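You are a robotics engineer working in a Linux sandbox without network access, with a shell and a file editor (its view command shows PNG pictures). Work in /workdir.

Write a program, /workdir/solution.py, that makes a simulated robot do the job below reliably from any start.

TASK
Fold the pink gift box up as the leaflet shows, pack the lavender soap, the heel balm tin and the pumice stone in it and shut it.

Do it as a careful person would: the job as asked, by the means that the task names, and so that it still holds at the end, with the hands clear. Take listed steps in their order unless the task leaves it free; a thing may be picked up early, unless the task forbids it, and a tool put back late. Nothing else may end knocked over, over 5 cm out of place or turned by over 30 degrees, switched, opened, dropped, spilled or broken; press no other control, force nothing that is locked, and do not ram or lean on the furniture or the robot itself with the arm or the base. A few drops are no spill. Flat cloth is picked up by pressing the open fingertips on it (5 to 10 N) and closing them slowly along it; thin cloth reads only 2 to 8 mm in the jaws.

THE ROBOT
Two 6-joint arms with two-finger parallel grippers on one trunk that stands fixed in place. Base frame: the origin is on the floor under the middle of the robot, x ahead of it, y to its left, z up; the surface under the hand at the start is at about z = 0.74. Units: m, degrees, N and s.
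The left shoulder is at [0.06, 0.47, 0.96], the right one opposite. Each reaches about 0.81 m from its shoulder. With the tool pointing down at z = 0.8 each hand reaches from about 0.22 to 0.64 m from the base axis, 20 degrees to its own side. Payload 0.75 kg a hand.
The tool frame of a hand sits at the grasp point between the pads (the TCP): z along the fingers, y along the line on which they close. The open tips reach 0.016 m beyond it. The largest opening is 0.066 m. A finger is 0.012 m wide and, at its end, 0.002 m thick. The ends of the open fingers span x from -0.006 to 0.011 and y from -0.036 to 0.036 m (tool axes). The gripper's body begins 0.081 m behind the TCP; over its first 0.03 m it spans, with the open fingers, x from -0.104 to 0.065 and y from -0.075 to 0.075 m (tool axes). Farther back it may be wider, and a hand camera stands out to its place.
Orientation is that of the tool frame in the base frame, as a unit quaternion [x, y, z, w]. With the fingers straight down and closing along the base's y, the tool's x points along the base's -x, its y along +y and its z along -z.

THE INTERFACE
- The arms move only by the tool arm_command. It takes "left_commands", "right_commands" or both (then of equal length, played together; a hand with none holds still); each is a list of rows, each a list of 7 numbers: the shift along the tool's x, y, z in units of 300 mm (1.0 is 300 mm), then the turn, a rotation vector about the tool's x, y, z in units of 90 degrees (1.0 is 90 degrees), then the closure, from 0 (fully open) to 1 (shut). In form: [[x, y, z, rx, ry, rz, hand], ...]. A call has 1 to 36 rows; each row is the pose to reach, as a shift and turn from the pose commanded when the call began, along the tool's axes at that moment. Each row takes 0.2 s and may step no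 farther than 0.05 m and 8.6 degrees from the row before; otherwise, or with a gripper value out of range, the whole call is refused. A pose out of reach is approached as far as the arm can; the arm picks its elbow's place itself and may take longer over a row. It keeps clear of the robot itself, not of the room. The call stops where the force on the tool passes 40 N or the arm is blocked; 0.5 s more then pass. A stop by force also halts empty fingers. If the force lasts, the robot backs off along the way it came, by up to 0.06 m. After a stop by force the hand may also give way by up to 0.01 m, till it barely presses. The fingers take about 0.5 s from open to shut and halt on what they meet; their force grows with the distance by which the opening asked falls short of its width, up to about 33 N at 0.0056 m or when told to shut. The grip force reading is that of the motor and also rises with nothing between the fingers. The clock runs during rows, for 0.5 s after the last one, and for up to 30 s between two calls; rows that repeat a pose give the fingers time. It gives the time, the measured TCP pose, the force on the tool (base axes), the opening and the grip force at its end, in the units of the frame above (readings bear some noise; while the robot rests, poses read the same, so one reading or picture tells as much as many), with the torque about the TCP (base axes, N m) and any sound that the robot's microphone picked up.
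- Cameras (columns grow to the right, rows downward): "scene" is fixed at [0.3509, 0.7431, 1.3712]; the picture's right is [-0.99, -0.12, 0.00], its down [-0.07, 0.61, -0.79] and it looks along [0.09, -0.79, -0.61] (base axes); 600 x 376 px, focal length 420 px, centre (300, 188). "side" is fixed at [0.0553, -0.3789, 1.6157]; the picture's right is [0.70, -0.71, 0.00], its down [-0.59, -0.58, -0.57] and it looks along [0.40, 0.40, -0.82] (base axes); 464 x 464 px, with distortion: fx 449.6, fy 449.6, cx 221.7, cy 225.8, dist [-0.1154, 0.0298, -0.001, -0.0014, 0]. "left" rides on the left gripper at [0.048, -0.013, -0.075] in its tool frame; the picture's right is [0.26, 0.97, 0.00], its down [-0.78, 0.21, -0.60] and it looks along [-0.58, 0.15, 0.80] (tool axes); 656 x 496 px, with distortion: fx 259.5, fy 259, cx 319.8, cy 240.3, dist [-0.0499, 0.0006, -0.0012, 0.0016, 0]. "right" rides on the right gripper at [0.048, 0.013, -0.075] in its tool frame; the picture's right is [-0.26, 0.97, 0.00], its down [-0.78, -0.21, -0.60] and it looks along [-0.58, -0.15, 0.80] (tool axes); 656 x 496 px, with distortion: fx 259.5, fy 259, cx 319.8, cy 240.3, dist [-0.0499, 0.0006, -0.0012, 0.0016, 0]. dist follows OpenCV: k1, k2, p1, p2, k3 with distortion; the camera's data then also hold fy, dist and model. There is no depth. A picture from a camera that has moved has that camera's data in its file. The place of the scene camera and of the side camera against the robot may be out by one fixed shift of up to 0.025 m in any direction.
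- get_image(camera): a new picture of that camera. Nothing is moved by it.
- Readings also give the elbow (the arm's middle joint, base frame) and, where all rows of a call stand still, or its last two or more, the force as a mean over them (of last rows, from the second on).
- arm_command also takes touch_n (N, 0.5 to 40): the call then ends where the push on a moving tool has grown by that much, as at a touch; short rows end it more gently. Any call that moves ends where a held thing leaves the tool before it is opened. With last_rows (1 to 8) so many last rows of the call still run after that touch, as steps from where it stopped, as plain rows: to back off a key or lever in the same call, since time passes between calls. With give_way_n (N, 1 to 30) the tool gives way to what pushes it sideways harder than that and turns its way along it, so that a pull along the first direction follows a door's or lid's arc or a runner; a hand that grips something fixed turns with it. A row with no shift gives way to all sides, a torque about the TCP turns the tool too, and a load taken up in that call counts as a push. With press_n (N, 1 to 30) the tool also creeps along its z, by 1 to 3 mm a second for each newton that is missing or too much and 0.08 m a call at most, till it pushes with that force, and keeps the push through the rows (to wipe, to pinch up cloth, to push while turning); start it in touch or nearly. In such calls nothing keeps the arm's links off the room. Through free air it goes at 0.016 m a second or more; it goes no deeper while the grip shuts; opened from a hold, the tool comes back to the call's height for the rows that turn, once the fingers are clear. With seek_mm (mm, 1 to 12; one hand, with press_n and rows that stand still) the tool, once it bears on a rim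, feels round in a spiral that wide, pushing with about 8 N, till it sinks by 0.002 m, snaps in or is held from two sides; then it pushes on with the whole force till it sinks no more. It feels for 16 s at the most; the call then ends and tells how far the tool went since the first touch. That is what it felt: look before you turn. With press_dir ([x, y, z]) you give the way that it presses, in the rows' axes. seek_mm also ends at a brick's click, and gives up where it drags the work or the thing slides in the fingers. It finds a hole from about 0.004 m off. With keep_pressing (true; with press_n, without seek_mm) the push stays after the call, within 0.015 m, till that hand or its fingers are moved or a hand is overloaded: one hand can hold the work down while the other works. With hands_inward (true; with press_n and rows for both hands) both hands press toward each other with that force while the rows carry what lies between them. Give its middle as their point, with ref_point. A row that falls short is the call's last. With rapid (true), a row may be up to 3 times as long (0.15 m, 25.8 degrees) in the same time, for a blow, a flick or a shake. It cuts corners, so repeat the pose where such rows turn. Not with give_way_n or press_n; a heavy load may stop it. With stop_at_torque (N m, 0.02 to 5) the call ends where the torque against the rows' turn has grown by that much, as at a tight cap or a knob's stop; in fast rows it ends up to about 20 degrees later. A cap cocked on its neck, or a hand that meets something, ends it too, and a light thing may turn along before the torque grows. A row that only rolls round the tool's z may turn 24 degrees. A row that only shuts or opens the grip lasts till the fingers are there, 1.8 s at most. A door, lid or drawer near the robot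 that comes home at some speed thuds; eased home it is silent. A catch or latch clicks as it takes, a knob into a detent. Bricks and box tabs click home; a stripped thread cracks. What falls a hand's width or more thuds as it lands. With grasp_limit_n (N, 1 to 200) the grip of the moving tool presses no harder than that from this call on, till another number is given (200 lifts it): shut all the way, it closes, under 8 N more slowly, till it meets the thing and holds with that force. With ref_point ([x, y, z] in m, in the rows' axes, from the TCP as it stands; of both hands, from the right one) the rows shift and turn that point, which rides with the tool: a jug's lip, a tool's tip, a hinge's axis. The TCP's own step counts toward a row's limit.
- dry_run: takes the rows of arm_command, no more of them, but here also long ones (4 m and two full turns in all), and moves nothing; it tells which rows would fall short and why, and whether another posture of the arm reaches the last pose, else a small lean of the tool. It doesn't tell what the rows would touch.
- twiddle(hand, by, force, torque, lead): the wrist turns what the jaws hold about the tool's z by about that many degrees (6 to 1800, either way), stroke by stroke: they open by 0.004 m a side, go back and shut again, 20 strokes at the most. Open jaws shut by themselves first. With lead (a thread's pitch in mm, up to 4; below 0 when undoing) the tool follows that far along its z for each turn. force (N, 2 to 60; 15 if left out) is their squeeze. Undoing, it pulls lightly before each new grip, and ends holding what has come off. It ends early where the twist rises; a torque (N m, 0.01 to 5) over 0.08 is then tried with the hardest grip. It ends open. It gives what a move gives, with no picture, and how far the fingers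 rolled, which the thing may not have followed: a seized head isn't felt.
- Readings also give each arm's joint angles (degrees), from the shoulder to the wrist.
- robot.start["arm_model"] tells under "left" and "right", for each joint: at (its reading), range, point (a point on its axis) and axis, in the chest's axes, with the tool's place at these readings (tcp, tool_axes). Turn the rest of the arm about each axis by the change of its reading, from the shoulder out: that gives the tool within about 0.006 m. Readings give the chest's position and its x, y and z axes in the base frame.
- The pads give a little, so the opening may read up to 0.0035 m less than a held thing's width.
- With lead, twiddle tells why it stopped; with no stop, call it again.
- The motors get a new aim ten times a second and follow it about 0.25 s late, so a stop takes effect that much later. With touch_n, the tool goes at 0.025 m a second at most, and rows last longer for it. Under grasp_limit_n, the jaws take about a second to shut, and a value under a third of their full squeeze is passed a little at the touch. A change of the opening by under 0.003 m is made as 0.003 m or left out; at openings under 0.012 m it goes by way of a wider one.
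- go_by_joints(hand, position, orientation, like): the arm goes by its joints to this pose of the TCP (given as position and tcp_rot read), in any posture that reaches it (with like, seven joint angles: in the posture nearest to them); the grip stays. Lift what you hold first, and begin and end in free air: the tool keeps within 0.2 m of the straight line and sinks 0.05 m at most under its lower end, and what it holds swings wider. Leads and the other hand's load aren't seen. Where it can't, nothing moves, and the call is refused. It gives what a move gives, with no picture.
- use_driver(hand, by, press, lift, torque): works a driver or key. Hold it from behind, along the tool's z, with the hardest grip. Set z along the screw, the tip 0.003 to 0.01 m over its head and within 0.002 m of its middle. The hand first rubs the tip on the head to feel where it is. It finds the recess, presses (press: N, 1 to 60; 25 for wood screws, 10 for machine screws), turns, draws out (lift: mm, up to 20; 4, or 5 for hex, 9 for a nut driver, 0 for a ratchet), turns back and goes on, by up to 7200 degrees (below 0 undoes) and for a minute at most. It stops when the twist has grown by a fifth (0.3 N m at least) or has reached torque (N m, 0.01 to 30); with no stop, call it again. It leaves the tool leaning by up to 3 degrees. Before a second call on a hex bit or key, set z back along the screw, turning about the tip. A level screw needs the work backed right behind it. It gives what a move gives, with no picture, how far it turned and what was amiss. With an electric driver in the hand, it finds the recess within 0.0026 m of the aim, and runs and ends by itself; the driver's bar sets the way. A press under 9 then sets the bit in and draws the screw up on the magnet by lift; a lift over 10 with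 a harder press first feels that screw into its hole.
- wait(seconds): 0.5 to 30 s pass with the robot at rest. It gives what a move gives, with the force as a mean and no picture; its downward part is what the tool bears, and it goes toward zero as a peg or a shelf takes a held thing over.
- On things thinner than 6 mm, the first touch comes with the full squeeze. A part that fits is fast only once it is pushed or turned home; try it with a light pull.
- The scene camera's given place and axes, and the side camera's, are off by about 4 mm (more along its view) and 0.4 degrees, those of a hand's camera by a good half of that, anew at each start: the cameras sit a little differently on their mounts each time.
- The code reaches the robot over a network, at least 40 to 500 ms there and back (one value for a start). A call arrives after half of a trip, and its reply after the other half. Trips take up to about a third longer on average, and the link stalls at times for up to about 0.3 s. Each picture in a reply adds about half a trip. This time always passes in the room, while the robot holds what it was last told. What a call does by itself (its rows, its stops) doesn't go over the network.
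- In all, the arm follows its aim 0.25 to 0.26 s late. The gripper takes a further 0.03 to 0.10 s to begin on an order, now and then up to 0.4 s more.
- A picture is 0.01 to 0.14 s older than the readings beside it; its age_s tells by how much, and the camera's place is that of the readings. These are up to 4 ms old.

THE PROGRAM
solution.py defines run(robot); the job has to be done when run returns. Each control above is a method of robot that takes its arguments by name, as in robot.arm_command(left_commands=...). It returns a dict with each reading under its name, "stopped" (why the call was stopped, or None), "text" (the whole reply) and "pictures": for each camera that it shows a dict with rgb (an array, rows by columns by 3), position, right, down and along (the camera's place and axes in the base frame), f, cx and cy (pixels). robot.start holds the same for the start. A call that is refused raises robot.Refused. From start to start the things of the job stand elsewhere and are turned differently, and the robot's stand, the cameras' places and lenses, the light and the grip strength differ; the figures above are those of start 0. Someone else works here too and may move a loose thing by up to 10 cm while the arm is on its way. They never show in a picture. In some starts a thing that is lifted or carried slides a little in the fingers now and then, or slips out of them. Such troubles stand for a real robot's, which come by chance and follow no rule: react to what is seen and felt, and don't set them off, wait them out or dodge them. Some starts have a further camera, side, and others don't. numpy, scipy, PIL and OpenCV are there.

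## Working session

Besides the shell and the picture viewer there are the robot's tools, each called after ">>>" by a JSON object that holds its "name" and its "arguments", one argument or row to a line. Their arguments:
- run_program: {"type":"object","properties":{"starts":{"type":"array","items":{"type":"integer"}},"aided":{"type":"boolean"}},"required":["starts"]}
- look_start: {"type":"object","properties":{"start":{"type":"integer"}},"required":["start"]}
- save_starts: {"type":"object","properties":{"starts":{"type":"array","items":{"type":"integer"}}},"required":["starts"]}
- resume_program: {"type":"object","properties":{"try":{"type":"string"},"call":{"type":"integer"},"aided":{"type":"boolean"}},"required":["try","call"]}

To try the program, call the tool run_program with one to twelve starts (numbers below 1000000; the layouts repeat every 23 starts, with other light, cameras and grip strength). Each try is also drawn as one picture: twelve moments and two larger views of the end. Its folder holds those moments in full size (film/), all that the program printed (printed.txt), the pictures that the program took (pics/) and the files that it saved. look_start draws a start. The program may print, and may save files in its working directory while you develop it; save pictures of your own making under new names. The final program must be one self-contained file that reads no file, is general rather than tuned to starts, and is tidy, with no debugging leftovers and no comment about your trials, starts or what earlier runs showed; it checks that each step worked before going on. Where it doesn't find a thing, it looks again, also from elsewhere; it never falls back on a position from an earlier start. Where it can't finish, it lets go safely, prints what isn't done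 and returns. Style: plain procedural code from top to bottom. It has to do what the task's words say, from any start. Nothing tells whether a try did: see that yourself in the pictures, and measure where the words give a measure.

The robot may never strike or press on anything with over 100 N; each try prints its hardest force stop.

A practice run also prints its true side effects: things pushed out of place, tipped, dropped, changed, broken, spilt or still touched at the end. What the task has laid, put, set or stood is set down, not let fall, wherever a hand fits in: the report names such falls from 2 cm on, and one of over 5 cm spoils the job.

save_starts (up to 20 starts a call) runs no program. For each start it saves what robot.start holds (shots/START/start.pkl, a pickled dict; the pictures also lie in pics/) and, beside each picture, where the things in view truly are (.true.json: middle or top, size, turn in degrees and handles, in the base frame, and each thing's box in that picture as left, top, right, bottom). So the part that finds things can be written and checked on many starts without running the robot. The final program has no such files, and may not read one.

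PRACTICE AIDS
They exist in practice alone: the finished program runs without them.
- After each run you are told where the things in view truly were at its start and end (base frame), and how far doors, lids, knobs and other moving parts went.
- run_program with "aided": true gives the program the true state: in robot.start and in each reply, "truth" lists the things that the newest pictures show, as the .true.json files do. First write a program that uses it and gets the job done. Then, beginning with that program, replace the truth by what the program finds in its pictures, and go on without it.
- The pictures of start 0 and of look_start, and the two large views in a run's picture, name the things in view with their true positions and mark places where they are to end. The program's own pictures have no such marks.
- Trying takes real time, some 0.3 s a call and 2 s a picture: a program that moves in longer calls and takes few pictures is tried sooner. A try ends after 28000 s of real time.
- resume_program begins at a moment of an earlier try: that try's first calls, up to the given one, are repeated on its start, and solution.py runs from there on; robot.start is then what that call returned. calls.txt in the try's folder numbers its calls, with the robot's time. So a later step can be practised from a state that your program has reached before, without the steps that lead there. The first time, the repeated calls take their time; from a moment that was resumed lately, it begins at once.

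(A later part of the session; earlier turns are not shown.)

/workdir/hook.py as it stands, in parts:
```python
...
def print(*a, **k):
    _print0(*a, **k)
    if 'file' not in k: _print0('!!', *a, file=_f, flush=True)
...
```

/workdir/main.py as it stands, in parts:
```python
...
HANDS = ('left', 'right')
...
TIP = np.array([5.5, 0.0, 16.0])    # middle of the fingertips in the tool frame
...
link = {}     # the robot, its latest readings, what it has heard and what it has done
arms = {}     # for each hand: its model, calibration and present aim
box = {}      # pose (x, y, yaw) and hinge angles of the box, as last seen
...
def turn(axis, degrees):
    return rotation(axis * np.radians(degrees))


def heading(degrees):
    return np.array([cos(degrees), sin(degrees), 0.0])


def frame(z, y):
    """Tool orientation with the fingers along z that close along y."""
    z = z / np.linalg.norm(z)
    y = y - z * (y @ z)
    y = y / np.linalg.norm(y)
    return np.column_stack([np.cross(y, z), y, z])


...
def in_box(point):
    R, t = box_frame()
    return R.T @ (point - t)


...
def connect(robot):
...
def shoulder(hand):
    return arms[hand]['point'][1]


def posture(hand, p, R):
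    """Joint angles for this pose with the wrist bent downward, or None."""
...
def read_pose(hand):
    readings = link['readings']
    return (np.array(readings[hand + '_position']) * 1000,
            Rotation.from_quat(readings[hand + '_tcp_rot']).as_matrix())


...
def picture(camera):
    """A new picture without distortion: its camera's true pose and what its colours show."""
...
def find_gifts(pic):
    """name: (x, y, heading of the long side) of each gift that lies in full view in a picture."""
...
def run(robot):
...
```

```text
truly, at the end (base frame, m): pink gift box middle [0.4, -0.183, 0.741], turned 2.0 degrees; lavender soap middle [0.397, -0.144, 0.755], turned 7.0 degrees; pink gift box inside top [0.4, -0.181, 0.743], turned 2.0 degrees; heel balm tin middle [0.352, -0.203, 0.755], turned -95.0 degrees; pumice stone middle [0.443, -0.208, 0.754], turned 3.0 degrees; pink gift box lid flap middle [0.398, -0.122, 0.922], turned to 67.8 degrees (shut 90.0, open 0.0); pink gift box lid middle [0.397, -0.089, 0.848], turned to 51.9 degrees (shut 90.0, open 0.0); pink gift box left lid wing middle [0.31, -0.111, 0.848], turned to 87.4 degrees (shut 90.0, open 0.0); pink gift box wall top middle [0.403, -0.256, 0.789], turned to 92.1 degrees (shut 90.0, open 0.0); pink gift box right lid wing middle [0.483, -0.104, 0.848], turned to 92.7 degrees (shut 90.0, open 0.0); pink gift box inner wall middle [0.403, -0.253, 0.766], turned to 87.0 degrees (shut 90.0, open 0.0); pink gift box front wall middle [0.404, -0.26, 0.766], turned to 89.4 degrees (shut 90.0, open 0.0); pink gift box left front ear middle [0.341, -0.259, 0.765], turned to 89.6 degrees (shut 90.0, open 0.0); pink gift box left side middle [0.309, -0.187, 0.766], turned to 90.3 degrees (shut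 90.0, open 0.0); pink gift box right front ear middle [0.465, -0.254, 0.765], turned to 89.6 degrees (shut 90.0, open 0.0); pink gift box right side middle [0.492, -0.179, 0.766], turned to 90.2 degrees (shut 90.0, open 0.0)
truly, parts that move: pink gift box left side turns from 90 (shut) to 0 (open) degrees: 0 at the start, 0 to 146.7 on the way, 90.3 at the end; pink gift box left back ear turns from 90 (shut) to 0 (open) degrees: 0 at the start, -27.9 to 147.6 on the way, 87.2 at the end; pink gift box left front ear turns from 90 (shut) to 0 (open) degrees: -0 at the start, -27.9 to 148 on the way, 89.6 at the end; pink gift box back wall turns from 90 (shut) to 0 (open) degrees: -0 at the start, -0.7 to 90.5 on the way, 48.1 at the end; pink gift box front wall turns from 90 (shut) to 0 (open) degrees: -0 at the start, -1.9 to 90.8 on the way, 89.4 at the end; pink gift box wall top turns from 90 (shut) to 0 (open) degrees: -0 at the start, -0.2 to 98.3 on the way, 92.1 at the end; pink gift box left lid wing turns from 90 (shut) to 0 (open) degrees: 0 at the start, 0 to 157.3 on the way, 87.4 at the end; pink gift box inner wall turns from 90 (shut) to 0 (open) degrees: 0 at the start, 0 to 108.6 on the way, 87 at the end
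shutting the lid: the flap does not go in
shutting the lid: the fingers missed the card
Stopped at: shutting the lid. Not done: shutting the box

start 16: the program ran to its end; ended at 1068 s after 515 calls; force stops 0; side effects: none; picture: runs/047_start16/film.png
truly, at the start (base frame, m): pink gift box middle [0.369, 0.016, 0.741], turned -10.0 degrees; lavender soap middle [0.624, -0.249, 0.752], turned -94.0 degrees; pink gift box inside top [0.369, 0.018, 0.743], turned -10.0 degrees; heel balm tin middle [0.535, -0.245, 0.752], turned -60.0 degrees; pumice stone middle [0.458, -0.216, 0.751], turned -94.0 degrees; pink gift box inner wall middle [0.343, -0.137, 0.741], turned to 0.0 degrees (shut 90.0, open 0.0); pink gift box wall top middle [0.348, -0.11, 0.741], turned to -0.0 degrees (shut 90.0, open 0.0); pink gift box front wall middle [0.352, -0.083, 0.741], turned to -0.0 degrees (shut 90.0, open 0.0); pink gift box right front ear middle [0.466, -0.104, 0.741], turned to -0.0 degrees (shut 90.0, open 0.0); pink gift box left front ear middle [0.238, -0.066, 0.741], turned to -0.0 degrees (shut 90.0, open 0.0); pink gift box left side middle [0.255, 0.035, 0.741], turned to 0.0 degrees (shut 90.0, open 0.0); pink gift box left back ear middle [0.272, 0.134, 0.741], turned to 0.0 degrees (shut 90.0, open 0.0); pink gift box back wall middle [0.386, 0.115, 0.741], turned to -0.0 degrees (shut 90.0, open 0.0); pink gift box right side middle [0.483, -0.003, 0.741], turned to 0.0 degrees (shut 90.0, open 0.0); pink gift box left lid wing middle [0.298, 0.23, 0.741], turned to 0.0 degrees (shut 90.0, open 0.0); pink gift box lid middle [0.402, 0.209, 0.741], turned to 0.0 degrees (shut 90.0, open 0.0)
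truly, at the end (base frame, m): pink gift box middle [0.372, -0.025, 0.741], turned 1.0 degrees; lavender soap middle [0.374, 0.003, 0.755], turned 1.0 degrees; pink gift box inside top [0.372, -0.023, 0.743], turned 1.0 degrees; heel balm tin middle [0.328, -0.05, 0.755], turned -60.0 degrees; pumice stone middle [0.414, -0.05, 0.754], turned 2.0 degrees; pink gift box wall top middle [0.373, -0.099, 0.789], turned to 90.7 degrees (shut 90.0, open 0.0); pink gift box front wall middle [0.373, -0.102, 0.766], turned to 89.4 degrees (shut 90.0, open 0.0); pink gift box inner wall middle [0.373, -0.095, 0.766], turned to 88.4 degrees (shut 90.0, open 0.0); pink gift box lid flap middle [0.373, -0.09, 0.766], turned to 85.6 degrees (shut 90.0, open 0.0); pink gift box left front ear middle [0.311, -0.099, 0.766], turned to 89.6 degrees (shut 90.0, open 0.0); pink gift box lid middle [0.372, -0.018, 0.787], turned to 94.1 degrees (shut 90.0, open 0.0); pink gift box right lid wing middle [0.457, -0.02, 0.769], turned to 96.9 degrees (shut 90.0, open 0.0); pink gift box back wall middle [0.371, 0.052, 0.766], turned to 87.5 degrees (shut 90.0, open 0.0); pink gift box right side middle [0.464, -0.024, 0.766], turned to 89.7 degrees (shut 90.0, open 0.0); pink gift box left lid wing middle [0.287, -0.022, 0.769], turned to 93.7 degrees (shut 90.0, open 0.0); pink gift box left side middle [0.281, -0.026, 0.766], turned to 89.7 degrees (shut 90.0, open 0.0)
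truly, parts that move: pink gift box inner wall turns from 90 (shut) to 0 (open) degrees: 0 at the start, 0 to 109.4 on the way, 88.4 at the end; pink gift box wall top turns from 90 (shut) to 0 (open) degrees: -0 at the start, -0.1 to 97.7 on the way, 90.7 at the end; pink gift box front wall turns from 90 (shut) to 0 (open) degrees: -0 at the start, -2.1 to 91.1 on the way, 89.4 at the end; pink gift box right front ear turns from 90 (shut) to 0 (open) degrees: -0 at the start, -27.9 to 146.4 on the way, 89.6 at the end; pink gift box left front ear turns from 90 (shut) to 0 (open) degrees: -0 at the start, -20.8 to 147.6 on the way, 89.6 at the end; pink gift box left side turns from 90 (shut) to 0 (open) degrees: 0 at the start, 0 to 143.5 on the way, 89.7 at the end; pink gift box left back ear turns from 90 (shut) to 0 (open) degrees: 0 at the start, -20.8 to 148.1 on the way, 90 at the end; pink gift box back wall turns from 90 (shut) to 0 (open) degrees: -0 at the start, -2.6 to 90.5 on the way, 87.5 at the end
The box is folded, packed and shut.
```

```bash
cd /workdir; for s in 7 15; do ./S 047_start$s 20 "shut|raise_lid" 150 | sed 's/ w=0.0\/[0-9]*//' | sed -n '7,22p'; echo; done; for s in 0 6 8 9 10 11 12 14 16; do echo $s; ./S 047_start$s 20 "shut|raise_lid" 150 | grep -E '^\.[0-9]+ [lr] ' | sed 's/ w=0.0\/[0-9]*//; s/bw=90//; s/nw=.*fw=[0-9]*//' | awk '/flap=[89][0-9]|flap=10/{n++} n>=1 && n<=9 && / r /' | head -4; done
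```

```text
.526 l [-0.8 12.9 150.5] [-0.7 -0.4 -0.3] [-5.6 7.7 -0.3] bw=90 lid=33 flap=66 nw=91 fw=93 [377 -42 1]
.527 r [-89.2 -93.8 113.1] [0.3 0.3 0.4] [3.2 3.9 -4.6] w=24.2/0 bw=90 lid=33 flap=66 nw=91 fw=93 [376 -43 0]
.528 swing r [-0.8 -192.7 148.1] [-0.6 0 1.6] [-5.6 -0.3 0.7] bw=90 lid=33 flap=66 nw=91 fw=93 [376 -43 0]
.529 l [-2.1 -28.4 106] [-2 -0.6 -1.7] [-4.5 7.2 2.7] bw=90 lid=62 flap=66 nw=91 fw=93 [376 -43 0]
.530 r [-1 -92.4 108.5] [-1 -0.6 0.1] [-3.4 -2.3 1.9] bw=90 lid=62 flap=66 nw=91 fw=93 [376 -43 0]
.531 r [-0.1 -58.4 86.9] [-0.2 2.3 3.4] [-3.5 -4.1 3.5] bw=90 lid=70 flap=94 nw=91 fw=92 [376 -39 0]
.532 l [-0.7 -35.3 87.4] [-0.6 0.2 -2.9] [-6.3 7.2 2.1] bw=90 lid=78 flap=92 nw=91 fw=92 [376 -32 1]
.532 r [-1.2 -58.6 61.6] [-1.1 3.2 2.1] [-4.1 -4 4.5] bw=90 lid=78 flap=92 nw=91 fw=92 [376 -32 1]
.533 r [0.8 -54.6 62.4] [0.7 1.1 2.8] [-5.4 -7.1 3] bw=90 lid=79 flap=90 nw=91 fw=92 [376 -28 1]
.534 l [0.6 -42.3 88.4] [0.5 -3.3 8.6] [-5.8 8.7 9.7] bw=90 lid=74 flap=95 nw=91 fw=92 [377 -30 0]
.534 r [-2.1 -59.1 60.9] [-2 3.6 0.3] [3.7 3.5 -4.7] bw=90 lid=74 flap=95 nw=91 fw=92 [377 -30 0]
.535 r [-0.9 -102.6 87.2] [-0.8 0.1 0.7] [4.2 3.3 -4.5] bw=90 lid=74 flap=95 nw=91 fw=92 [377 -30 0]
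.536 l [0.7 -47.1 89.5] [0.6 -6.3 17.4] [-5.7 9.1 14.9] bw=90 lid=74 flap=95 nw=91 fw=92 [377 -30 0]
.537 l [-3.5 -35.9 86.8] [-3.4 -0.5 -3.5] [5.4 -7.7 -4.3] bw=90 lid=79 flap=89 nw=91 fw=92 [378 -32 0]
.537 r [-0.5 -79.2 65.2] [-0.4 -0.4 0.7] [-2.6 -2.9 3.7] bw=90 lid=79 flap=89 nw=91 fw=92 [378 -32 0]
.538 l [-2.9 -35.9 87.7] [-2.8 -0.5 -2.6] [5.9 -6.9 -3] bw=90 lid=79 flap=89 nw=91 fw=92 [378 -28 0]

.500 swing r [-0.5 -191.7 147.4] [-0.4 1.1 1] [-4.6 0.2 0.8] bw=90 lid=33 flap=68 nw=93 fw=98 [375 -39 0]
.501 l [-2.2 -28.5 104.7] [-2.2 -0.7 -3] [-5.4 7.2 2.7] bw=90 lid=62 flap=68 nw=93 fw=98 [375 -39 0]
.502 r [-1.4 -91.5 109.6] [-1.3 0.3 1.2] [-3.6 -2.6 2.9] bw=90 lid=63 flap=68 nw=93 fw=98 [375 -39 0]
.503 r [-0.1 -58.5 86.1] [-0.1 2.2 2.5] [-3.7 -5.9 3.4] bw=90 lid=70 flap=94 nw=93 fw=98 [375 -38 0]
.504 l [-0.9 -35.2 87.2] [-0.9 0.2 -3] [-4.3 9.4 2] bw=90 lid=78 flap=92 nw=93 fw=98 [376 -31 0]
.504 r [-0.1 -58.8 62] [-0.2 2.9 2.5] [-3 -4.7 4.5] bw=90 lid=78 flap=92 nw=93 fw=98 [376 -31 0]
.505 r [0.4 -53.9 60.5] [0.3 1.8 0.9] [-5.1 -6.5 3.7] bw=90 lid=79 flap=91 nw=93 fw=98 [376 -26 0]
.506 l [0.4 -41.4 88.4] [0.2 -2.5 8.6] [-5.6 10.4 10.9] bw=90 lid=74 flap=96 nw=93 fw=98 [376 -27 0]
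.506 r [-3 -57.6 59] [-2.8 5.2 -1.5] [4 4.7 -4.5] bw=90 lid=74 flap=96 nw=93 fw=98 [376 -27 0]
.507 r [-1.3 -101.5 85.9] [-1.3 1.3 -0.5] [3.7 4 -4.9] bw=90 lid=74 flap=96 nw=93 fw=98 [376 -27 0]
.508 l [0.8 -47.2 89.5] [0.5 -6.4 17.4] [-5.9 9.8 15.8] bw=90 lid=74 flap=96 nw=93 fw=98 [376 -29 0]
.509 l [-3.9 -37.2 87.7] [-3.8 -1.7 -2.5] [6 -8.5 -4.5] bw=90 lid=78 flap=89 nw=93 fw=98 [376 -30 0]
.509 r [0.3 -79.4 65] [0.3 -0.7 0.5] [-4.1 -3.9 3.7] bw=90 lid=78 flap=89 nw=93 fw=98 [376 -30 0]
.510 l [-3.9 -37.2 87.9] [-3.8 -1.7 -2.3] [6.8 -7.6 -3.3] bw=90 lid=79 flap=89 nw=93 fw=98 [376 -25 0]
.510 r [-0.9 -54.5 61.8] [-0.9 2.2 2.2] [-3.9 -5.7 3.5] bw=90 lid=79 flap=89 nw=93 fw=98 [376 -25 0]
.511 r [0.6 -48.8 61.6] [0.6 1.9 2.1] [-4.3 -5.7 3.9] bw=90 lid=79 flap=89 nw=93 fw=98 [376 -20 0]

0
.487 r [0.8 -59.1 86.9] [0.7 1.7 3.4] [-3.9 -4.7 1.8]  lid=68 flap=98  [374 -41 0]
.488 r [-1.8 -59.2 61.9] [-1.7 2.6 2.4] [-4.3 -3.9 4]  lid=77 flap=95  [375 -34 0]
.489 r [-1 -53.5 61.6] [-1 2.2 2.1] [-3.8 -5.4 3.2]  lid=78 flap=93  [375 -28 0]
.490 r [-3.7 -57.5 59.9] [-3.5 5.2 -0.6] [4 3.6 -5.5]  lid=83 flap=92  [375 -28 0]
6
.512 r [-1.6 -58.9 86.3] [-1.6 1.8 2.9] [-3.7 -5.9 4.4]  lid=70 flap=96  [383 -39 1]
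.513 r [-2.2 -58.7 61.9] [-2.2 3 2.3] [-3.9 -5.7 3.1]  lid=78 flap=95  [384 -31 1]
.514 r [0.3 -53.8 61.5] [0.3 2 2] [-5.4 -5.5 2.8]  lid=78 flap=93  [383 -26 2]
.515 r [-5.1 -57.9 59.2] [-5 4.7 -1.3] [5.1 3.6 -5.2]  lid=84 flap=92  [383 -25 2]
8
.506 r [0.2 -57.8 85.1] [0.2 3 1.6] [-4.6 -5.3 3.1]  lid=70 flap=94  [376 -30 1]
.507 r [-0.7 -59.1 59.9] [-0.8 2.6 0.4] [-3.9 -5.3 4.1]  lid=78 flap=89  [376 -23 1]
.508 r [1.5 -56.7 61] [1.4 -1 1.4] [-4.8 -7.9 4.3]  lid=79 flap=89  [376 -21 1]
.509 r [-1.3 -60.9 59.3] [-1.2 1.8 -1.2] [4.7 2.9 -4.4]  lid=74 flap=95  [377 -23 1]
9
.506 r [0.1 -60.6 85.3] [0.1 0.2 1.8] [-3.8 -5.7 4.1]  lid=70 flap=95  [385 -43 1]
.507 r [1.1 -60.1 62.3] [0.9 1.7 2.8] [-2.9 -4.6 3.4]  lid=78 flap=94  [385 -36 1]
.508 r [0.6 -53.6 61.5] [0.5 2.2 2] [-5.2 -5 1.8]  lid=79 flap=92  [385 -29 1]
.509 r [-5 -58 58.8] [-4.9 4.6 -1.7] [5.2 3.7 -4.6]  lid=84 flap=92  [385 -29 1]
10
.471 r [-0.1 -58.2 85.8] [-0.2 2.5 2.2] [-4.4 -5.4 3.7]  lid=70 flap=95  [380 -40 0]
.472 r [-0.8 -58.3 61.3] [-0.9 3.4 1.7] [-4 -4.6 3.6]  lid=78 flap=93  [381 -33 1]
.473 r [-0.8 -52.9 61.2] [-0.9 2.8 1.7] [-4.2 -5 2.9]  lid=79 flap=91  [381 -27 1]
.474 r [-3 -57.9 59.7] [-3 4.8 -0.8] [4.6 4 -5]  lid=84 flap=92  [381 -27 1]
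11
.498 r [0.8 -57.8 85.9] [0.8 2.9 2.3] [-3.9 -6 2.8]  lid=71 flap=94  [377 -34 1]
.499 r [0 -58.3 62.4] [-0 3.4 2.8] [-2.8 -5.2 3.6]  lid=78 flap=92  [377 -28 2]
.500 r [-1.5 -52.8 60.4] [-1.5 2.9 0.8] [-4.1 -5.2 3.1]  lid=79 flap=91  [377 -21 2]
.501 r [-2 -58.3 59.6] [-1.9 4.4 -1] [4.5 3.7 -4.6]  lid=84 flap=92  [377 -21 2]
12
.514 r [-1.3 -56.8 86.4] [-1.3 3.9 2.9] [-4 -5.7 3.8]  lid=71 flap=93  [374 -40 0]
.515 r [-1.5 -57.4 62.2] [-1.5 4.4 2.7] [-4.2 -4.5 3.5]  lid=78 flap=92  [375 -35 0]
.516 r [-0.1 -52.1 62.9] [-0.1 3.6 3.4] [-4.9 -4.8 3.5]  lid=79 flap=92  [375 -29 0]
.517 r [-3 -58.1 60.1] [-2.9 4.7 -0.5] [5.1 3.4 -4.4]  lid=84 flap=92  [375 -29 0]
14
.523 r [0.1 -60.6 85.4] [-0 0.2 1.9] [-4 -5.6 3.5]  lid=67 flap=100  [374 -38 0]
.524 r [-0.6 -60.8 61.7] [-0.6 1 2.2] [-4.1 -5.4 3.8]  lid=77 flap=100  [375 -34 0]
.525 r [-0.4 -55.6 61.4] [-0.5 0.1 1.9] [-5 -6.3 3.5]  lid=78 flap=100  [375 -28 0]
.526 r [-3.8 -57.9 60.8] [-3.5 4.8 0.3] [3.9 4.5 -5.1]  lid=82 flap=92  [375 -27 0]
16
.502 r [0.7 -59.5 85.7] [0.7 1.3 2.2] [-3.9 -4.5 3.1]  lid=70 flap=96  [372 -37 1]
.503 r [0.2 -59.3 61.6] [0.2 2.5 2] [-2.5 -3.5 3.3]  lid=77 flap=97  [373 -32 1]
.504 r [0.1 -53.9 60.8] [0.1 1.8 1.2] [-3.6 -5.8 3.8]  lid=78 flap=96  [373 -26 1]
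.505 r [-3.3 -58 58.5] [-3.1 4.8 -1.9] [4.6 4.2 -4.9]  lid=83 flap=92  [373 -25 1]
```

```bash
cd /workdir && for s in 7 8 15; do ./S 047_start$s 20 NONE 150 | grep -v "^ STOP" | cut -c1-130; done; ./S 047_start4 18 NONE 150 | head -8; ./L 047 160 | grep -E "^===|gifts" | awk '/^===/{printf "\n%s ", $2; next} {printf "%s ", $3}'; cat > t5.py <<'E'
import pickle, numpy as np
exec(open('main.py').read())
class R_: start=pickle.load(open('shots/4/start.pkl','rb'))
connect(R_)
print(np.degrees(arms['right']['limits']).round(), shoulder('right'))
for p in ((270,-376),(250,-450),(260,-300),(300,-470),(730,-230),(700,-140)):
  for tilt in (-30,-20,-10,0,20,40,50):
    point=np.array([*p,748.]); toward=np.degrees(np.arctan2(*(shoulder('right') - point)[1::-1]))
    R=turn(heading(toward+90),tilt)@frame(-Z,heading(140))
    print(p,tilt,[None if q is None else np.degrees(q).round().astype(int).tolist() for q in (posture('right',point+z*Z-R@TIP,R) for z in (0,90))])
E
python3 t5.py | grep -v "None, None"
```

```text
S20 call 515 t=1030 real=1735 shutting the lid
 68 pinch [380.1 -38.6 0.5] [0.1 3.4 0.5] 317/0.99 nfe=80(90) nw=80(91) fbe=92(85)
 69 raise_lid [377.6 -38.3 0.8] [0.6 3.7 -0.2] 340/0.99 bw=21(18) lid=-3(-1) ns=82(90) nfe=80(90) nw=79(91) fbe=92(85)
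!! shutting the lid: the flap does not go in
 70 survey [379.1 -19.9 2] [1.1 2.1 0] 487/0.99 bw=84(86) lid=81(79) flap=69(89) ns=78(90) nfe=80(90) nw=77(91)
 71 pinch [381.3 -19.6 2.4] [3.3 2.4 0.4] 238/1.00 flap=69(89) ns=82(90) nfe=80(90) nw=76(91)
!! shutting the lid: stopped in row 1 (right hand): the force on the tool passed its limit at 42 N
 72 survey [380.2 -18.9 1.8] [1.2 1.1 -0.2] 504/0.99 bw=84(86) lid=81(79) flap=69(89) ns=78(90) nfe=80(90) nw=74(91)
 73 pinch [383.1 -18 2.1] [4.1 2 0.1] 233/0.96 flap=69(89) ns=81(90) nfe=80(90) nw=74(91) ffe=83(90)
!! shutting the lid: stopped in row 1 (right hand): the force on the tool passed its limit at 40 N
 74 survey [380.5 -18.6 1.8] [1.5 1.4 -0.2] 504/0.99 bw=84(86) lid=81(79) flap=69(89) ns=78(90) nfe=80(90) nw=73(90) ffe=84(90)
 75 pinch [383.7 -18.1 2.1] [4.7 1.9 0.1] 236/0.97 flap=69(89) ns=81(90) nfe=80(90) nbe=83(89) nw=74(90) ffe=83(90)
!! shutting the lid: stopped in row 1 (right hand): the force on the tool passed its limit at 40 N
 76 survey [380.9 -18.3 1.7] [1.9 1.7 -0.3] 503/0.99 bw=84(86) lid=81(79) flap=69(89) ns=78(90) nfe=80(90) nbe=82(89) nw=73(90) ff
 77 pinch [384.5 -17.5 2] [5.5 2.5 0] 225/0.98 flap=69(89) ns=81(90) nfe=80(90) nbe=82(89) nw=73(90) ffe=83(90)
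!! shutting the lid: stopped in row 1 (right hand): the force on the tool passed its limit at 40 N
 78 survey [381.3 -18.1 1.5] [1.3 1.9 -0.5] 502/0.99 bw=84(86) lid=81(79) flap=69(89) ns=78(90) nfe=80(90) nbe=82(89) nw=73(90) ff
!! Stopped at: shutting the lid. Not done: shutting the box
END t=1210 real=2111 fw=89 wt=93 iw=86 bw=86 lid=79 flap=89 ns=90 nfe=90 nbe=89 nw=90 fs=90 ffe=90 fbe=89 fw=91 heel [-46.1 -27.7 
S20 call 489 t=910 real=1551 shutting the lid
 67 pinch [379.5 -38.5 0.5] [1.5 -6.5 -0.5] 394/0.99 wt=47(91) nfe=84(90) fbe=94(85)
 68 raise_lid [380.6 -36.6 0.6] [3.6 -3.6 -0.4] 415/0.99 wt=47(91) bw=17(17) lid=-1(-1) nfe=84(90) fbe=94(85)
!! shutting the lid: the flap does not go in
 69 survey FAILED [380.6 -36.6 0.6] [3.6 -30.6 -0.4] 41/0.12 wt=47(92) bw=70(86) lid=55(78) flap=67(89) nfe=84(90)
!! Looking again: the box is not seen clearly
 70 survey [378.6 -9.7 0.1] [1.6 -3.7 -0.9] 427/0.94 fw=87(89) wt=46(92) iw=87(87) bw=85(86) lid=79(78) flap=57(89) ns=90(89) nfe=
 71 pinch [379 -10.7 0.3] [2 -4.7 -0.7] 267/0.96 wt=46(92) flap=60(89) nfe=84(90) nbe=73(89) fbe=69(89)
!! shutting the lid: the fingers missed the card
 72 survey [386.5 -7.9 0.7] [3.5 -3.9 -1.3] 446/0.98 wt=46(93) bw=85(86) lid=79(79) flap=62(89) nfe=83(90) nbe=73(89) fbe=69(89)
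 73 pinch [385.1 -8.2 0.9] [2.1 -4.2 -1.1] 334/0.97 wt=46(93) flap=63(89) nfe=83(90) nbe=73(89) fbe=69(89) fw=90(98)
!! shutting the lid: the fingers missed the card
 74 survey [387.1 -8 0.4] [3.1 -4 -0.6] 463/0.99 wt=46(93) bw=85(86) lid=79(79) flap=63(89) nfe=83(90) nbe=73(89) fbe=68(89) fw=89
 75 pinch [386.3 -8.4 0.6] [2.3 -4.4 -0.4] 349/0.99 wt=46(93) flap=63(89) nfe=83(90) nbe=73(89) fbe=68(89) fw=88(98)
!! shutting the lid: the fingers missed the card
 76 survey [392.6 -7.7 0.4] [3.6 -4.7 -0.6] 458/0.98 wt=46(94) bw=85(86) lid=79(79) flap=63(89) nfe=82(90) nbe=73(89) fbe=68(89) f
 77 pinch [391.4 -8.3 0.5] [2.4 -5.3 -0.5] 335/1.00 wt=46(94) flap=63(89) nfe=82(90) nbe=73(89) fbe=68(89) fw=87(98)
!! shutting the lid: the fingers missed the card
 78 survey [393.9 -8.5 0.4] [2.9 -4.5 -0.6] 445/0.99 wt=46(94) bw=85(86) lid=79(79) flap=63(89) nfe=82(90) nbe=73(89) fbe=68(89) f
!! Stopped at: shutting the lid. Not done: shutting the box
END t=1132 real=2067 fw=89 wt=94 iw=85 bw=86 lid=79 flap=89 ns=90 nfe=90 nbe=89 nw=93 fs=90 ffe=90 fbe=89 fw=98 heel [-55.1 -23.1 
S20 call 486 t=880 real=1504 shutting the lid
!! shutting the lid: the flap does not go in
 67 survey [377 -20.9 0.3] [0 -2.9 -0.7] 297/0.96 wt=49(91) bw=85(86) lid=80(79) flap=68(89) nfe=83(90) nw=84(93)
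 68 pinch [376.2 -20.8 0.4] [-0.8 -2.8 -0.6] 191/0.99 wt=49(91) flap=66(89) nfe=83(90) nw=82(93)
!! shutting the lid: the fingers missed the card
 69 survey [393.4 -31.3 1.3] [0.4 -3.3 -0.7] 201/0.93 wt=49(92) bw=48(49) lid=47(45) nfe=83(90) nw=82(92)
 70 pinch [393.3 -32.4 1.4] [0.3 -4.4 -0.6] 191/1.00 wt=49(92) nfe=83(90) nw=86(92)
 71 survey [380.2 -39.8 -0.7] [0.2 -2.8 -0.7] 243/0.97 wt=49(92) nfe=84(90) nw=86(92)
 73 raise_lid [379.2 -41.1 -0.6] [0.2 -4.1 -0.6] 108/0.98 wt=48(92) bw=47(49) lid=48(45) nfe=83(90)
 held bw=70 lid=87 flap=45 nw=91 fw=97
 74 survey [381.1 -6.1 -0.7] [1.1 -3.1 0.3] 273/0.97 wt=49(92) bw=35(36) lid=46(39) flap=90(61) nfe=83(90)
 75 pinch [379.9 -6.3 -0.9] [-0.1 -3.3 0.1] 190/0.93 wt=48(92) lid=46(39) flap=90(61) nfe=83(90)
 76 survey [380 -39.3 0.1] [1 -2.3 0.1] 204/0.81 wt=48(92) flap=90(61) nfe=83(90)
 78 raise_lid [380.2 -37.3 -0] [3.2 -1.3 -0] 72/0.96 wt=48(92) bw=38(37) lid=48(40) flap=90(61) nfe=83(90)
 held bw=52 lid=53 flap=68 nw=86 fw=95
 79 survey [399.6 -186.1 1.5] [-0.4 -3.1 -0.5] 336/0.91 wt=48(92) bw=51(52) lid=51(52) flap=90(68) fw=101(95)
 81 survey [380.5 -39.6 -0.6] [0.5 -0.6 -0.6] 170/0.91 wt=48(92) flap=84(68) fw=102(95)
 83 raise_lid [378.7 -35 -0.3] [0.7 3 -0.3] 101/0.94 wt=48(92) bw=55(51) lid=51(52) flap=81(68) fw=102(95)
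 held bw=48 lid=52 flap=68 nw=87 fw=93
 84 survey [400.2 -185.4 1.9] [0.2 -2.4 -0.1] 343/0.91 wt=48(92) bw=50(48) lid=50(52) flap=90(68) fw=100(93)
!! Stopped at: shutting the lid. Not done: shutting the box
END t=1310 real=2492 fw=89 wt=92 iw=87 bw=48 lid=52 flap=68 ns=90 nfe=90 nbe=87 nw=87 fs=90 ffe=90 fbe=87 fw=93 heel [-48.8 -16 15
S18 call 444 t=905 real=1537 packing the pumice stone
 gifts 166 scene lave [-4 1.1 -9.1] heel [0.5 5.2 -25.7] pumi [-4.7 -1.7 -7.5]
 gifts 167 right lave [1.7 3.4 -74.1]
 gifts 168 scene lave [-4.1 1 -10.6] heel [0.5 5.1 -25]
 gifts 169 right lave [-3.2 1.4 3.5]
 gifts 170 right lave [-3 2.8 1.3]
 gifts 171 right lave [-2.6 1.8 -0.3] pumi [-1.9 -1 8.9]
 gifts 172 right

047_start0 scene right right scene right right scene right right 
047_start10 scene right scene right scene right 
047_start11 scene right right scene right right scene right right scene right right 
047_start12 scene right scene right scene right right 
047_start14 scene right scene right scene right 
047_start15 scene right scene right scene right 
047_start16 scene right scene right scene right 
047_start4 scene right scene right scene right right right right scene scene scene scene scene at: 
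047_start6 scene right scene right right right scene right right 
047_start7 scene right right right right scene right right scene right 
047_start8 scene right scene right scene right right 
047_start9 scene right scene right scene right [[-175.  175.]
 [-104.   70.]
 [   2.  178.]
 [-175.  175.]
 [-105.  126.]
 [-175.  175.]] [  60.  -470.   960.2]
(270, -376) -30 [[25, 29, 122, 0, 59, -26], [25, 14, 121, 0, 75, -26]]
(270, -376) -20 [[25, 22, 130, 0, 48, -26], [25, 7, 128, 0, 65, -26]]
(270, -376) -10 [[25, 17, 138, 0, 36, -26], [25, 0, 135, 0, 55, -25]]
(270, -376) 0 [[25, 12, 146, 0, 22, -25], [25, -7, 142, 0, 45, -25]]
(270, -376) 20 [None, [25, -19, 157, -1, 23, -24]]
(270, -376) 40 [None, [26, -24, 171, -172, 7, 148]]
(250, -450) -30 [[7, 25, 131, 0, 54, -44], [7, 9, 130, 0, 71, -44]]
(250, -450) -20 [[7, 19, 139, 0, 43, -44], [7, 1, 136, 0, 63, -43]]
(250, -450) -10 [[7, 13, 146, 0, 31, -43], [7, -7, 143, 0, 54, -43]]
(250, -450) 0 [[7, 8, 154, 0, 18, -43], [7, -14, 149, 0, 45, -43]]
(250, -450) 20 [None, [8, -29, 163, -1, 26, -41]]
(250, -450) 40 [None, [10, -39, 178, -57, 3, 16]]
(250, -450) 50 [[14, 68, 177, -174, 115, 144], None]
(260, -300) -30 [[41, 32, 114, 0, 63, -10], [41, 19, 113, 0, 78, -10]]
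(260, -300) -20 [[41, 26, 123, 0, 52, -10], [41, 12, 121, 0, 68, -10]]
(260, -300) -10 [[41, 20, 131, 0, 39, -10], [41, 5, 128, 0, 57, -10]]
(260, -300) 0 [[41, 15, 139, 0, 26, -9], [41, -1, 135, 0, 46, -9]]
(260, -300) 20 [None, [41, -12, 151, 0, 22, -9]]
(300, -470) -30 [[1, 30, 120, 0, 60, -50], [1, 15, 119, 0, 75, -50]]
(300, -470) -20 [[1, 23, 128, 0, 49, -50], [1, 8, 126, 0, 66, -49]]
(300, -470) -10 [[1, 18, 136, 0, 37, -49], [1, 1, 133, 0, 56, -49]]
(300, -470) 0 [[1, 13, 144, 0, 23, -49], [1, -6, 140, 0, 45, -49]]
(300, -470) 20 [None, [1, -17, 155, -1, 22, -47]]
(300, -470) 40 [None, [2, -21, 170, -170, 9, 122]]
(730, -230) 40 [[20, 66, 46, 0, 28, -30], [20, 57, 46, 0, 37, -30]]
(730, -230) 50 [[20, 62, 59, -2, 9, -29], [20, 52, 61, -1, 17, -29]]
(700, -140) 40 [[27, 69, 40, 0, 31, -22], [27, 60, 40, 0, 40, -22]]
(700, -140) 50 [[27, 64, 55, -1, 11, -22], [27, 54, 57, -1, 19, -22]]
```

```bash
cd /workdir && ./S 047_start4 18 NONE 150 | sed -n 8,12p; cat mont.py; ls runs/047_start4/pics | grep png | sed -n '168,180p' | tr '\n' ' '; ls runs/047_start4
```

```text
 gifts 172 right
 gifts 173 scene pumi [438.9 300.1 -51.7] lave [-4 1.1 -9.5] heel [0.8 5.5 -31]
!! packing the pumice stone: the pumice stone is out of reach
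 61 survey [379 -37 0.2] [-6 0 0.2] 579/1.00 iw=94(84)
 gifts 177 scene pumi [439.7 299.4 -50.8] lave [-4 1.1 -9.5] heel [0.8 5.5 -31]
import cv2,glob,numpy as np,sys
def mont(fs,cols=3,w=656,out='/workdir/v/a.png',crop=None):
    ims=[]
    for f in fs:
        im=cv2.imread(f) if isinstance(f,str) else f
        if crop: im=im[crop[1]:crop[3],crop[0]:crop[2]]
        h=int(w*0.756) if crop is None else int(w*im.shape[0]/im.shape[1])
        s=min(w/im.shape[1],h/im.shape[0]); r=cv2.resize(im,None,fx=s,fy=s,interpolation=cv2.INTER_AREA if s<1 else cv2.INTER_CUBIC)
        c=np.zeros((h,w,3),np.uint8); c[:r.shape[0],:r.shape[1]]=r[:h,:w]
        if isinstance(f,str): cv2.putText(c,f.split('/')[-1][:-4],(4,14),0,0.5,(0,255,255),1)
        ims.append(c)
    while len(ims)%cols: ims.append(ims[0]*0)
    cv2.imwrite(out,np.vstack([np.hstack(ims[i:i+cols]) for i in range(0,len(ims),cols)]))
if __name__=='__main__':
    mont(sys.argv[3:],int(sys.argv[1]),int(sys.argv[2]))
474_left.png 475_right.png 476_scene.png 480_right.png 483_scene.png 485_right.png 487_right.png 489_right.png 493_right.png 496_scene.png 500_scene.png 501_left.png 502_right.png calls.txt
film
film.png
log.txt
looks.pkl
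pics
printed.txt
s1.pkl
s10.pkl
s11.pkl
s12.pkl
s13.pkl
s14.pkl
s15.pkl
s16.pkl
s17.pkl
s18.pkl
s2.pkl
s3.pkl
s4.pkl
s5.pkl
s6.pkl
s7.pkl
s8.pkl
s9.pkl
solution.py
```

```bash
cd /workdir/runs/047_start4/pics && ls | grep -E "^4[4-6].*png" | tr '\n' ' '; python3 /workdir/mont.py 3 440 $(ls | grep -E "png" | awk -F_ '$1>=445' | head -8 | sed -n '1p;2p;5p;6p;7p;8p')
```

```text
440_left.png 444_scene.png 445_right.png 454_scene.png 455_left.png 456_right.png 457_scene.png 460_right.png 466_scene.png 467_left.png 
```

View /workdir/v/a.png

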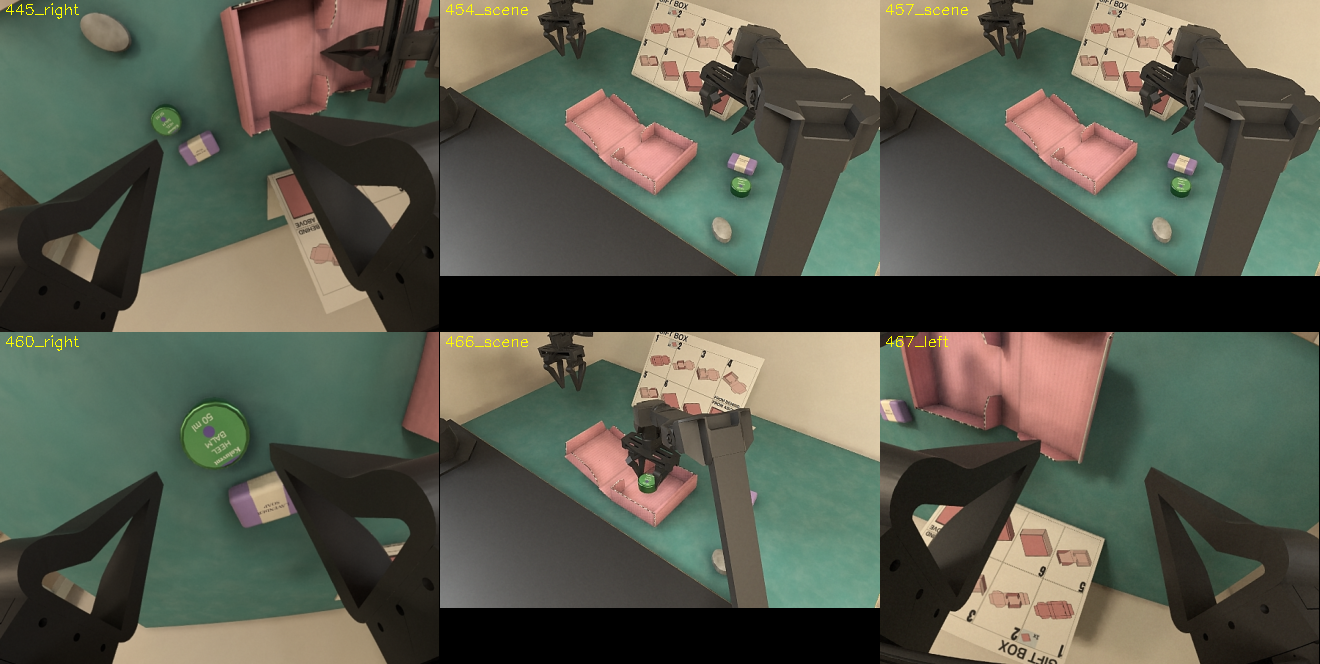

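```bash
cd /workdir/runs/047_start4/pics && python3 /workdir/mont.py 3 440 480_right.png 483_scene.png 485_right.png 489_right.png 493_right.png 496_scene.png
```

```text
(no output)
```

View /workdir/v/a.png

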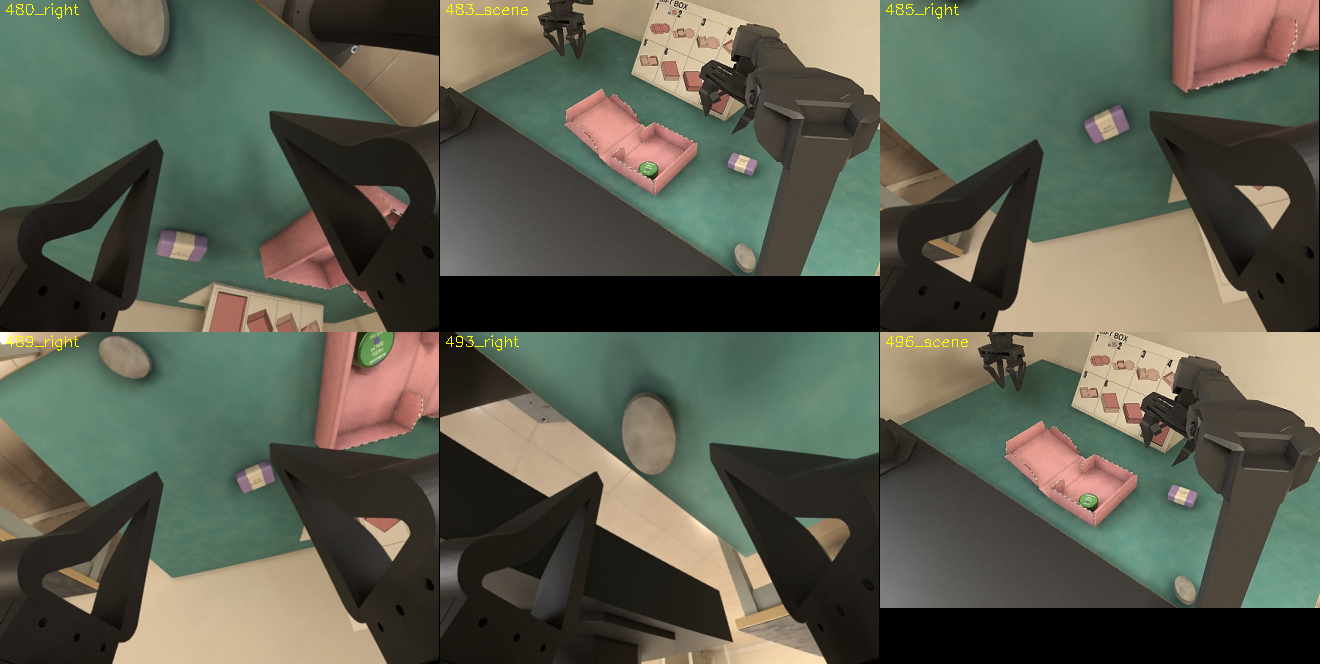

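```bash
cd /workdir && cat runs/047_start4/pics/493_right.json | head -c 600; echo; sed -n '478,482p' runs/047_start4/calls.txt | cut -c1-120; cat > tg.py <<'E'
import pickle, numpy as np, json, glob, sys, os
exec(open('main.py').read())
def load(run, f):
    j = json.load(open(f[:-4] + '.json')); cam = f.split('_')[-1][:-4]
    shot = dict(j, rgb=cv2.imread(f)[..., ::-1])
    if cam in HANDS:
        Rc = Rotation.from_matrix(np.column_stack([j['right'], j['down'], j['along']])).as_matrix(); Rs, ts = SEAT[cam]
        R = Rc @ Rs.T; p = np.array(j['position']) * 1000 - R @ ts; q = posture(cam, p, R)
        link['readings'] = {cam + '_position': p / 1000, cam + '_tcp_rot': Rotation.from_matrix(R).as_quat(), cam + '_joint angles': np.insert(np.degrees(q), 2, 0)}
    globals()['call'] = lambda name, camera: {'pictures': {camera: shot}}
    return picture(cam)
def open_run(run, step):
    global SEAT
    st = pickle.load(open(f"shots/{int(run.split('start')[1]) % 23}/start.pkl", 'rb')); link['readings'] = st; SEAT = {}
    for h in HANDS:
        p0, R0 = read_pose(h); j = st['pictures'][h]
        SEAT[h] = (R0.T @ Rotation.from_matrix(np.column_stack([j['right'], j['down'], j['along']])).as_matrix(), R0.T @ (np.array(j['position']) * 1000 - p0))
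    s = pickle.load(open(f'{run}/s{step}.pkl', 'rb')); arms.update(s['arms']); box.update(s['box']); link.update(s['link']); return s
def one(run):
    S = [open_run(run, k) for k in (20, 19, 18, 17) if os.path.exists(f'{run}/s{k}.pkl')]
    if not S: return ''
    n0 = S[-1]['n']; n1 = S[0]['n'] if len(S) == 4 else S[0]['n'] + 25
    files = sorted(glob.glob(run + '/pics/*.png')); out = run[5:] + ' '
    first = min(int(os.path.basename(f)[:3]) for f in files if int(os.path.basename(f)[:3]) >= n0 + 25)
    for f in files:
        k = int(os.path.basename(f)[:3])
        if not (first <= k <= n1 + 30) or 'left' in f: continue
        g = find_gifts(load(run, f)); txt = ''
        for n, p in sorted(g.items()):
            e = min(np.linalg.norm(np.array(s['T'][n]['centre'][:2]) * 1000 - p[:2]) for s in S)
            ib = (np.abs(in_box(np.r_[p[:2], 0])[:2]) < [91, 76]).all()
            txt += (n[0].upper() if ib else n[0]) + ('' if e < 14 else f'({k}:{e:.0f})')
        out += ('s' if 'scene' in f else 'r') + ':' + txt + ' '
    return out
if __name__ == '__main__':
    from multiprocessing import Pool
    for o in Pool(6).map(one, sorted(sum([glob.glob(f'runs/{a}') for a in sys.argv[1:]], []))): print(o)
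E
nproc; python3 tg.py '047_start[4678]' '047_start1[01]'
```

```text
{"position": [0.3054, -0.3504, 0.8899], "right": [0.6804, -0.7326, -0.0182], "down": [-0.5884, -0.561, 0.5823], "along": [-0.4369, -0.3855, -0.8128], "f": 259.5, "cx": 319.8, "cy": 240.3, "fy": 259.0, "dist": [-0.0499, 0.0006, -0.0012, 0.0016, 0], "model": "radial", "age_s": 0.027}
478 952.5 s get_image
479 953.0 s get_image
480 956.6 s arm_command
481 958.1 s arm_command
482 959.3 s arm_command
2
047_start10 s:hlp r:hlp s:hlp r:hl s:H(434:67)p r:lp s:Hlp r:lp s:Hlp r:p s:Hl(453:19)p(453:76) r:P s:HlP r:lP s:HlP r:l s:HL(472:62) r:L(477:19) s: r: s:L(483:30) r:L 
047_start11 s: r:hlp s:p(435:15) r:hlp r:l(441:20) s:p(444:15) r:hlp r:hl(449:21) s: r:Hl s:p(462:15) r:lp s:p(465:15) r:p r:p s: r:P s: r:lP s: r:lP r:lp(494:258) s: r:L(505:28)P s: r:L(509:30) 
047_start4 s:hlp r:hlp s:hlp r:hl s:H(466:73)p r:H s:Hlp r:lp s:Hlp r:l s:Hl r:l r:l r:lp(489:83) r: s:Hlp(496:466) 
047_start6 s:hp r:hlp s:hp r:hl s:l r:lp s:Hp r:lp s:Hp r:p(471:50) r:p(475:66) r:p(479:65) s:HlP(487:47) r:P s:HP r:lP s:HP r:lP r:l s:l(511:49) r:L(517:34)P s:L(519:29)P r: s: r:Lp(524:666) 
047_start7 s:l r:hp s:l r:lp r:lp r:hlp r:hlp s:lp r: s:Hl r:p s:Hl r:lp r:lp s:l r:P s:HlP r:P s:HlP r:l s: r: s:L(543:21)P r:P(545:41) 
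047_start8 s:hp r:hlp s:hp r:hl s:lp(467:62) r:p s:p r:lp s:p r:p s: r:P s:p(493:157) r:lP s:p(496:156) r:lP r:l s: r:LP s:P r:P(518:41) 
```

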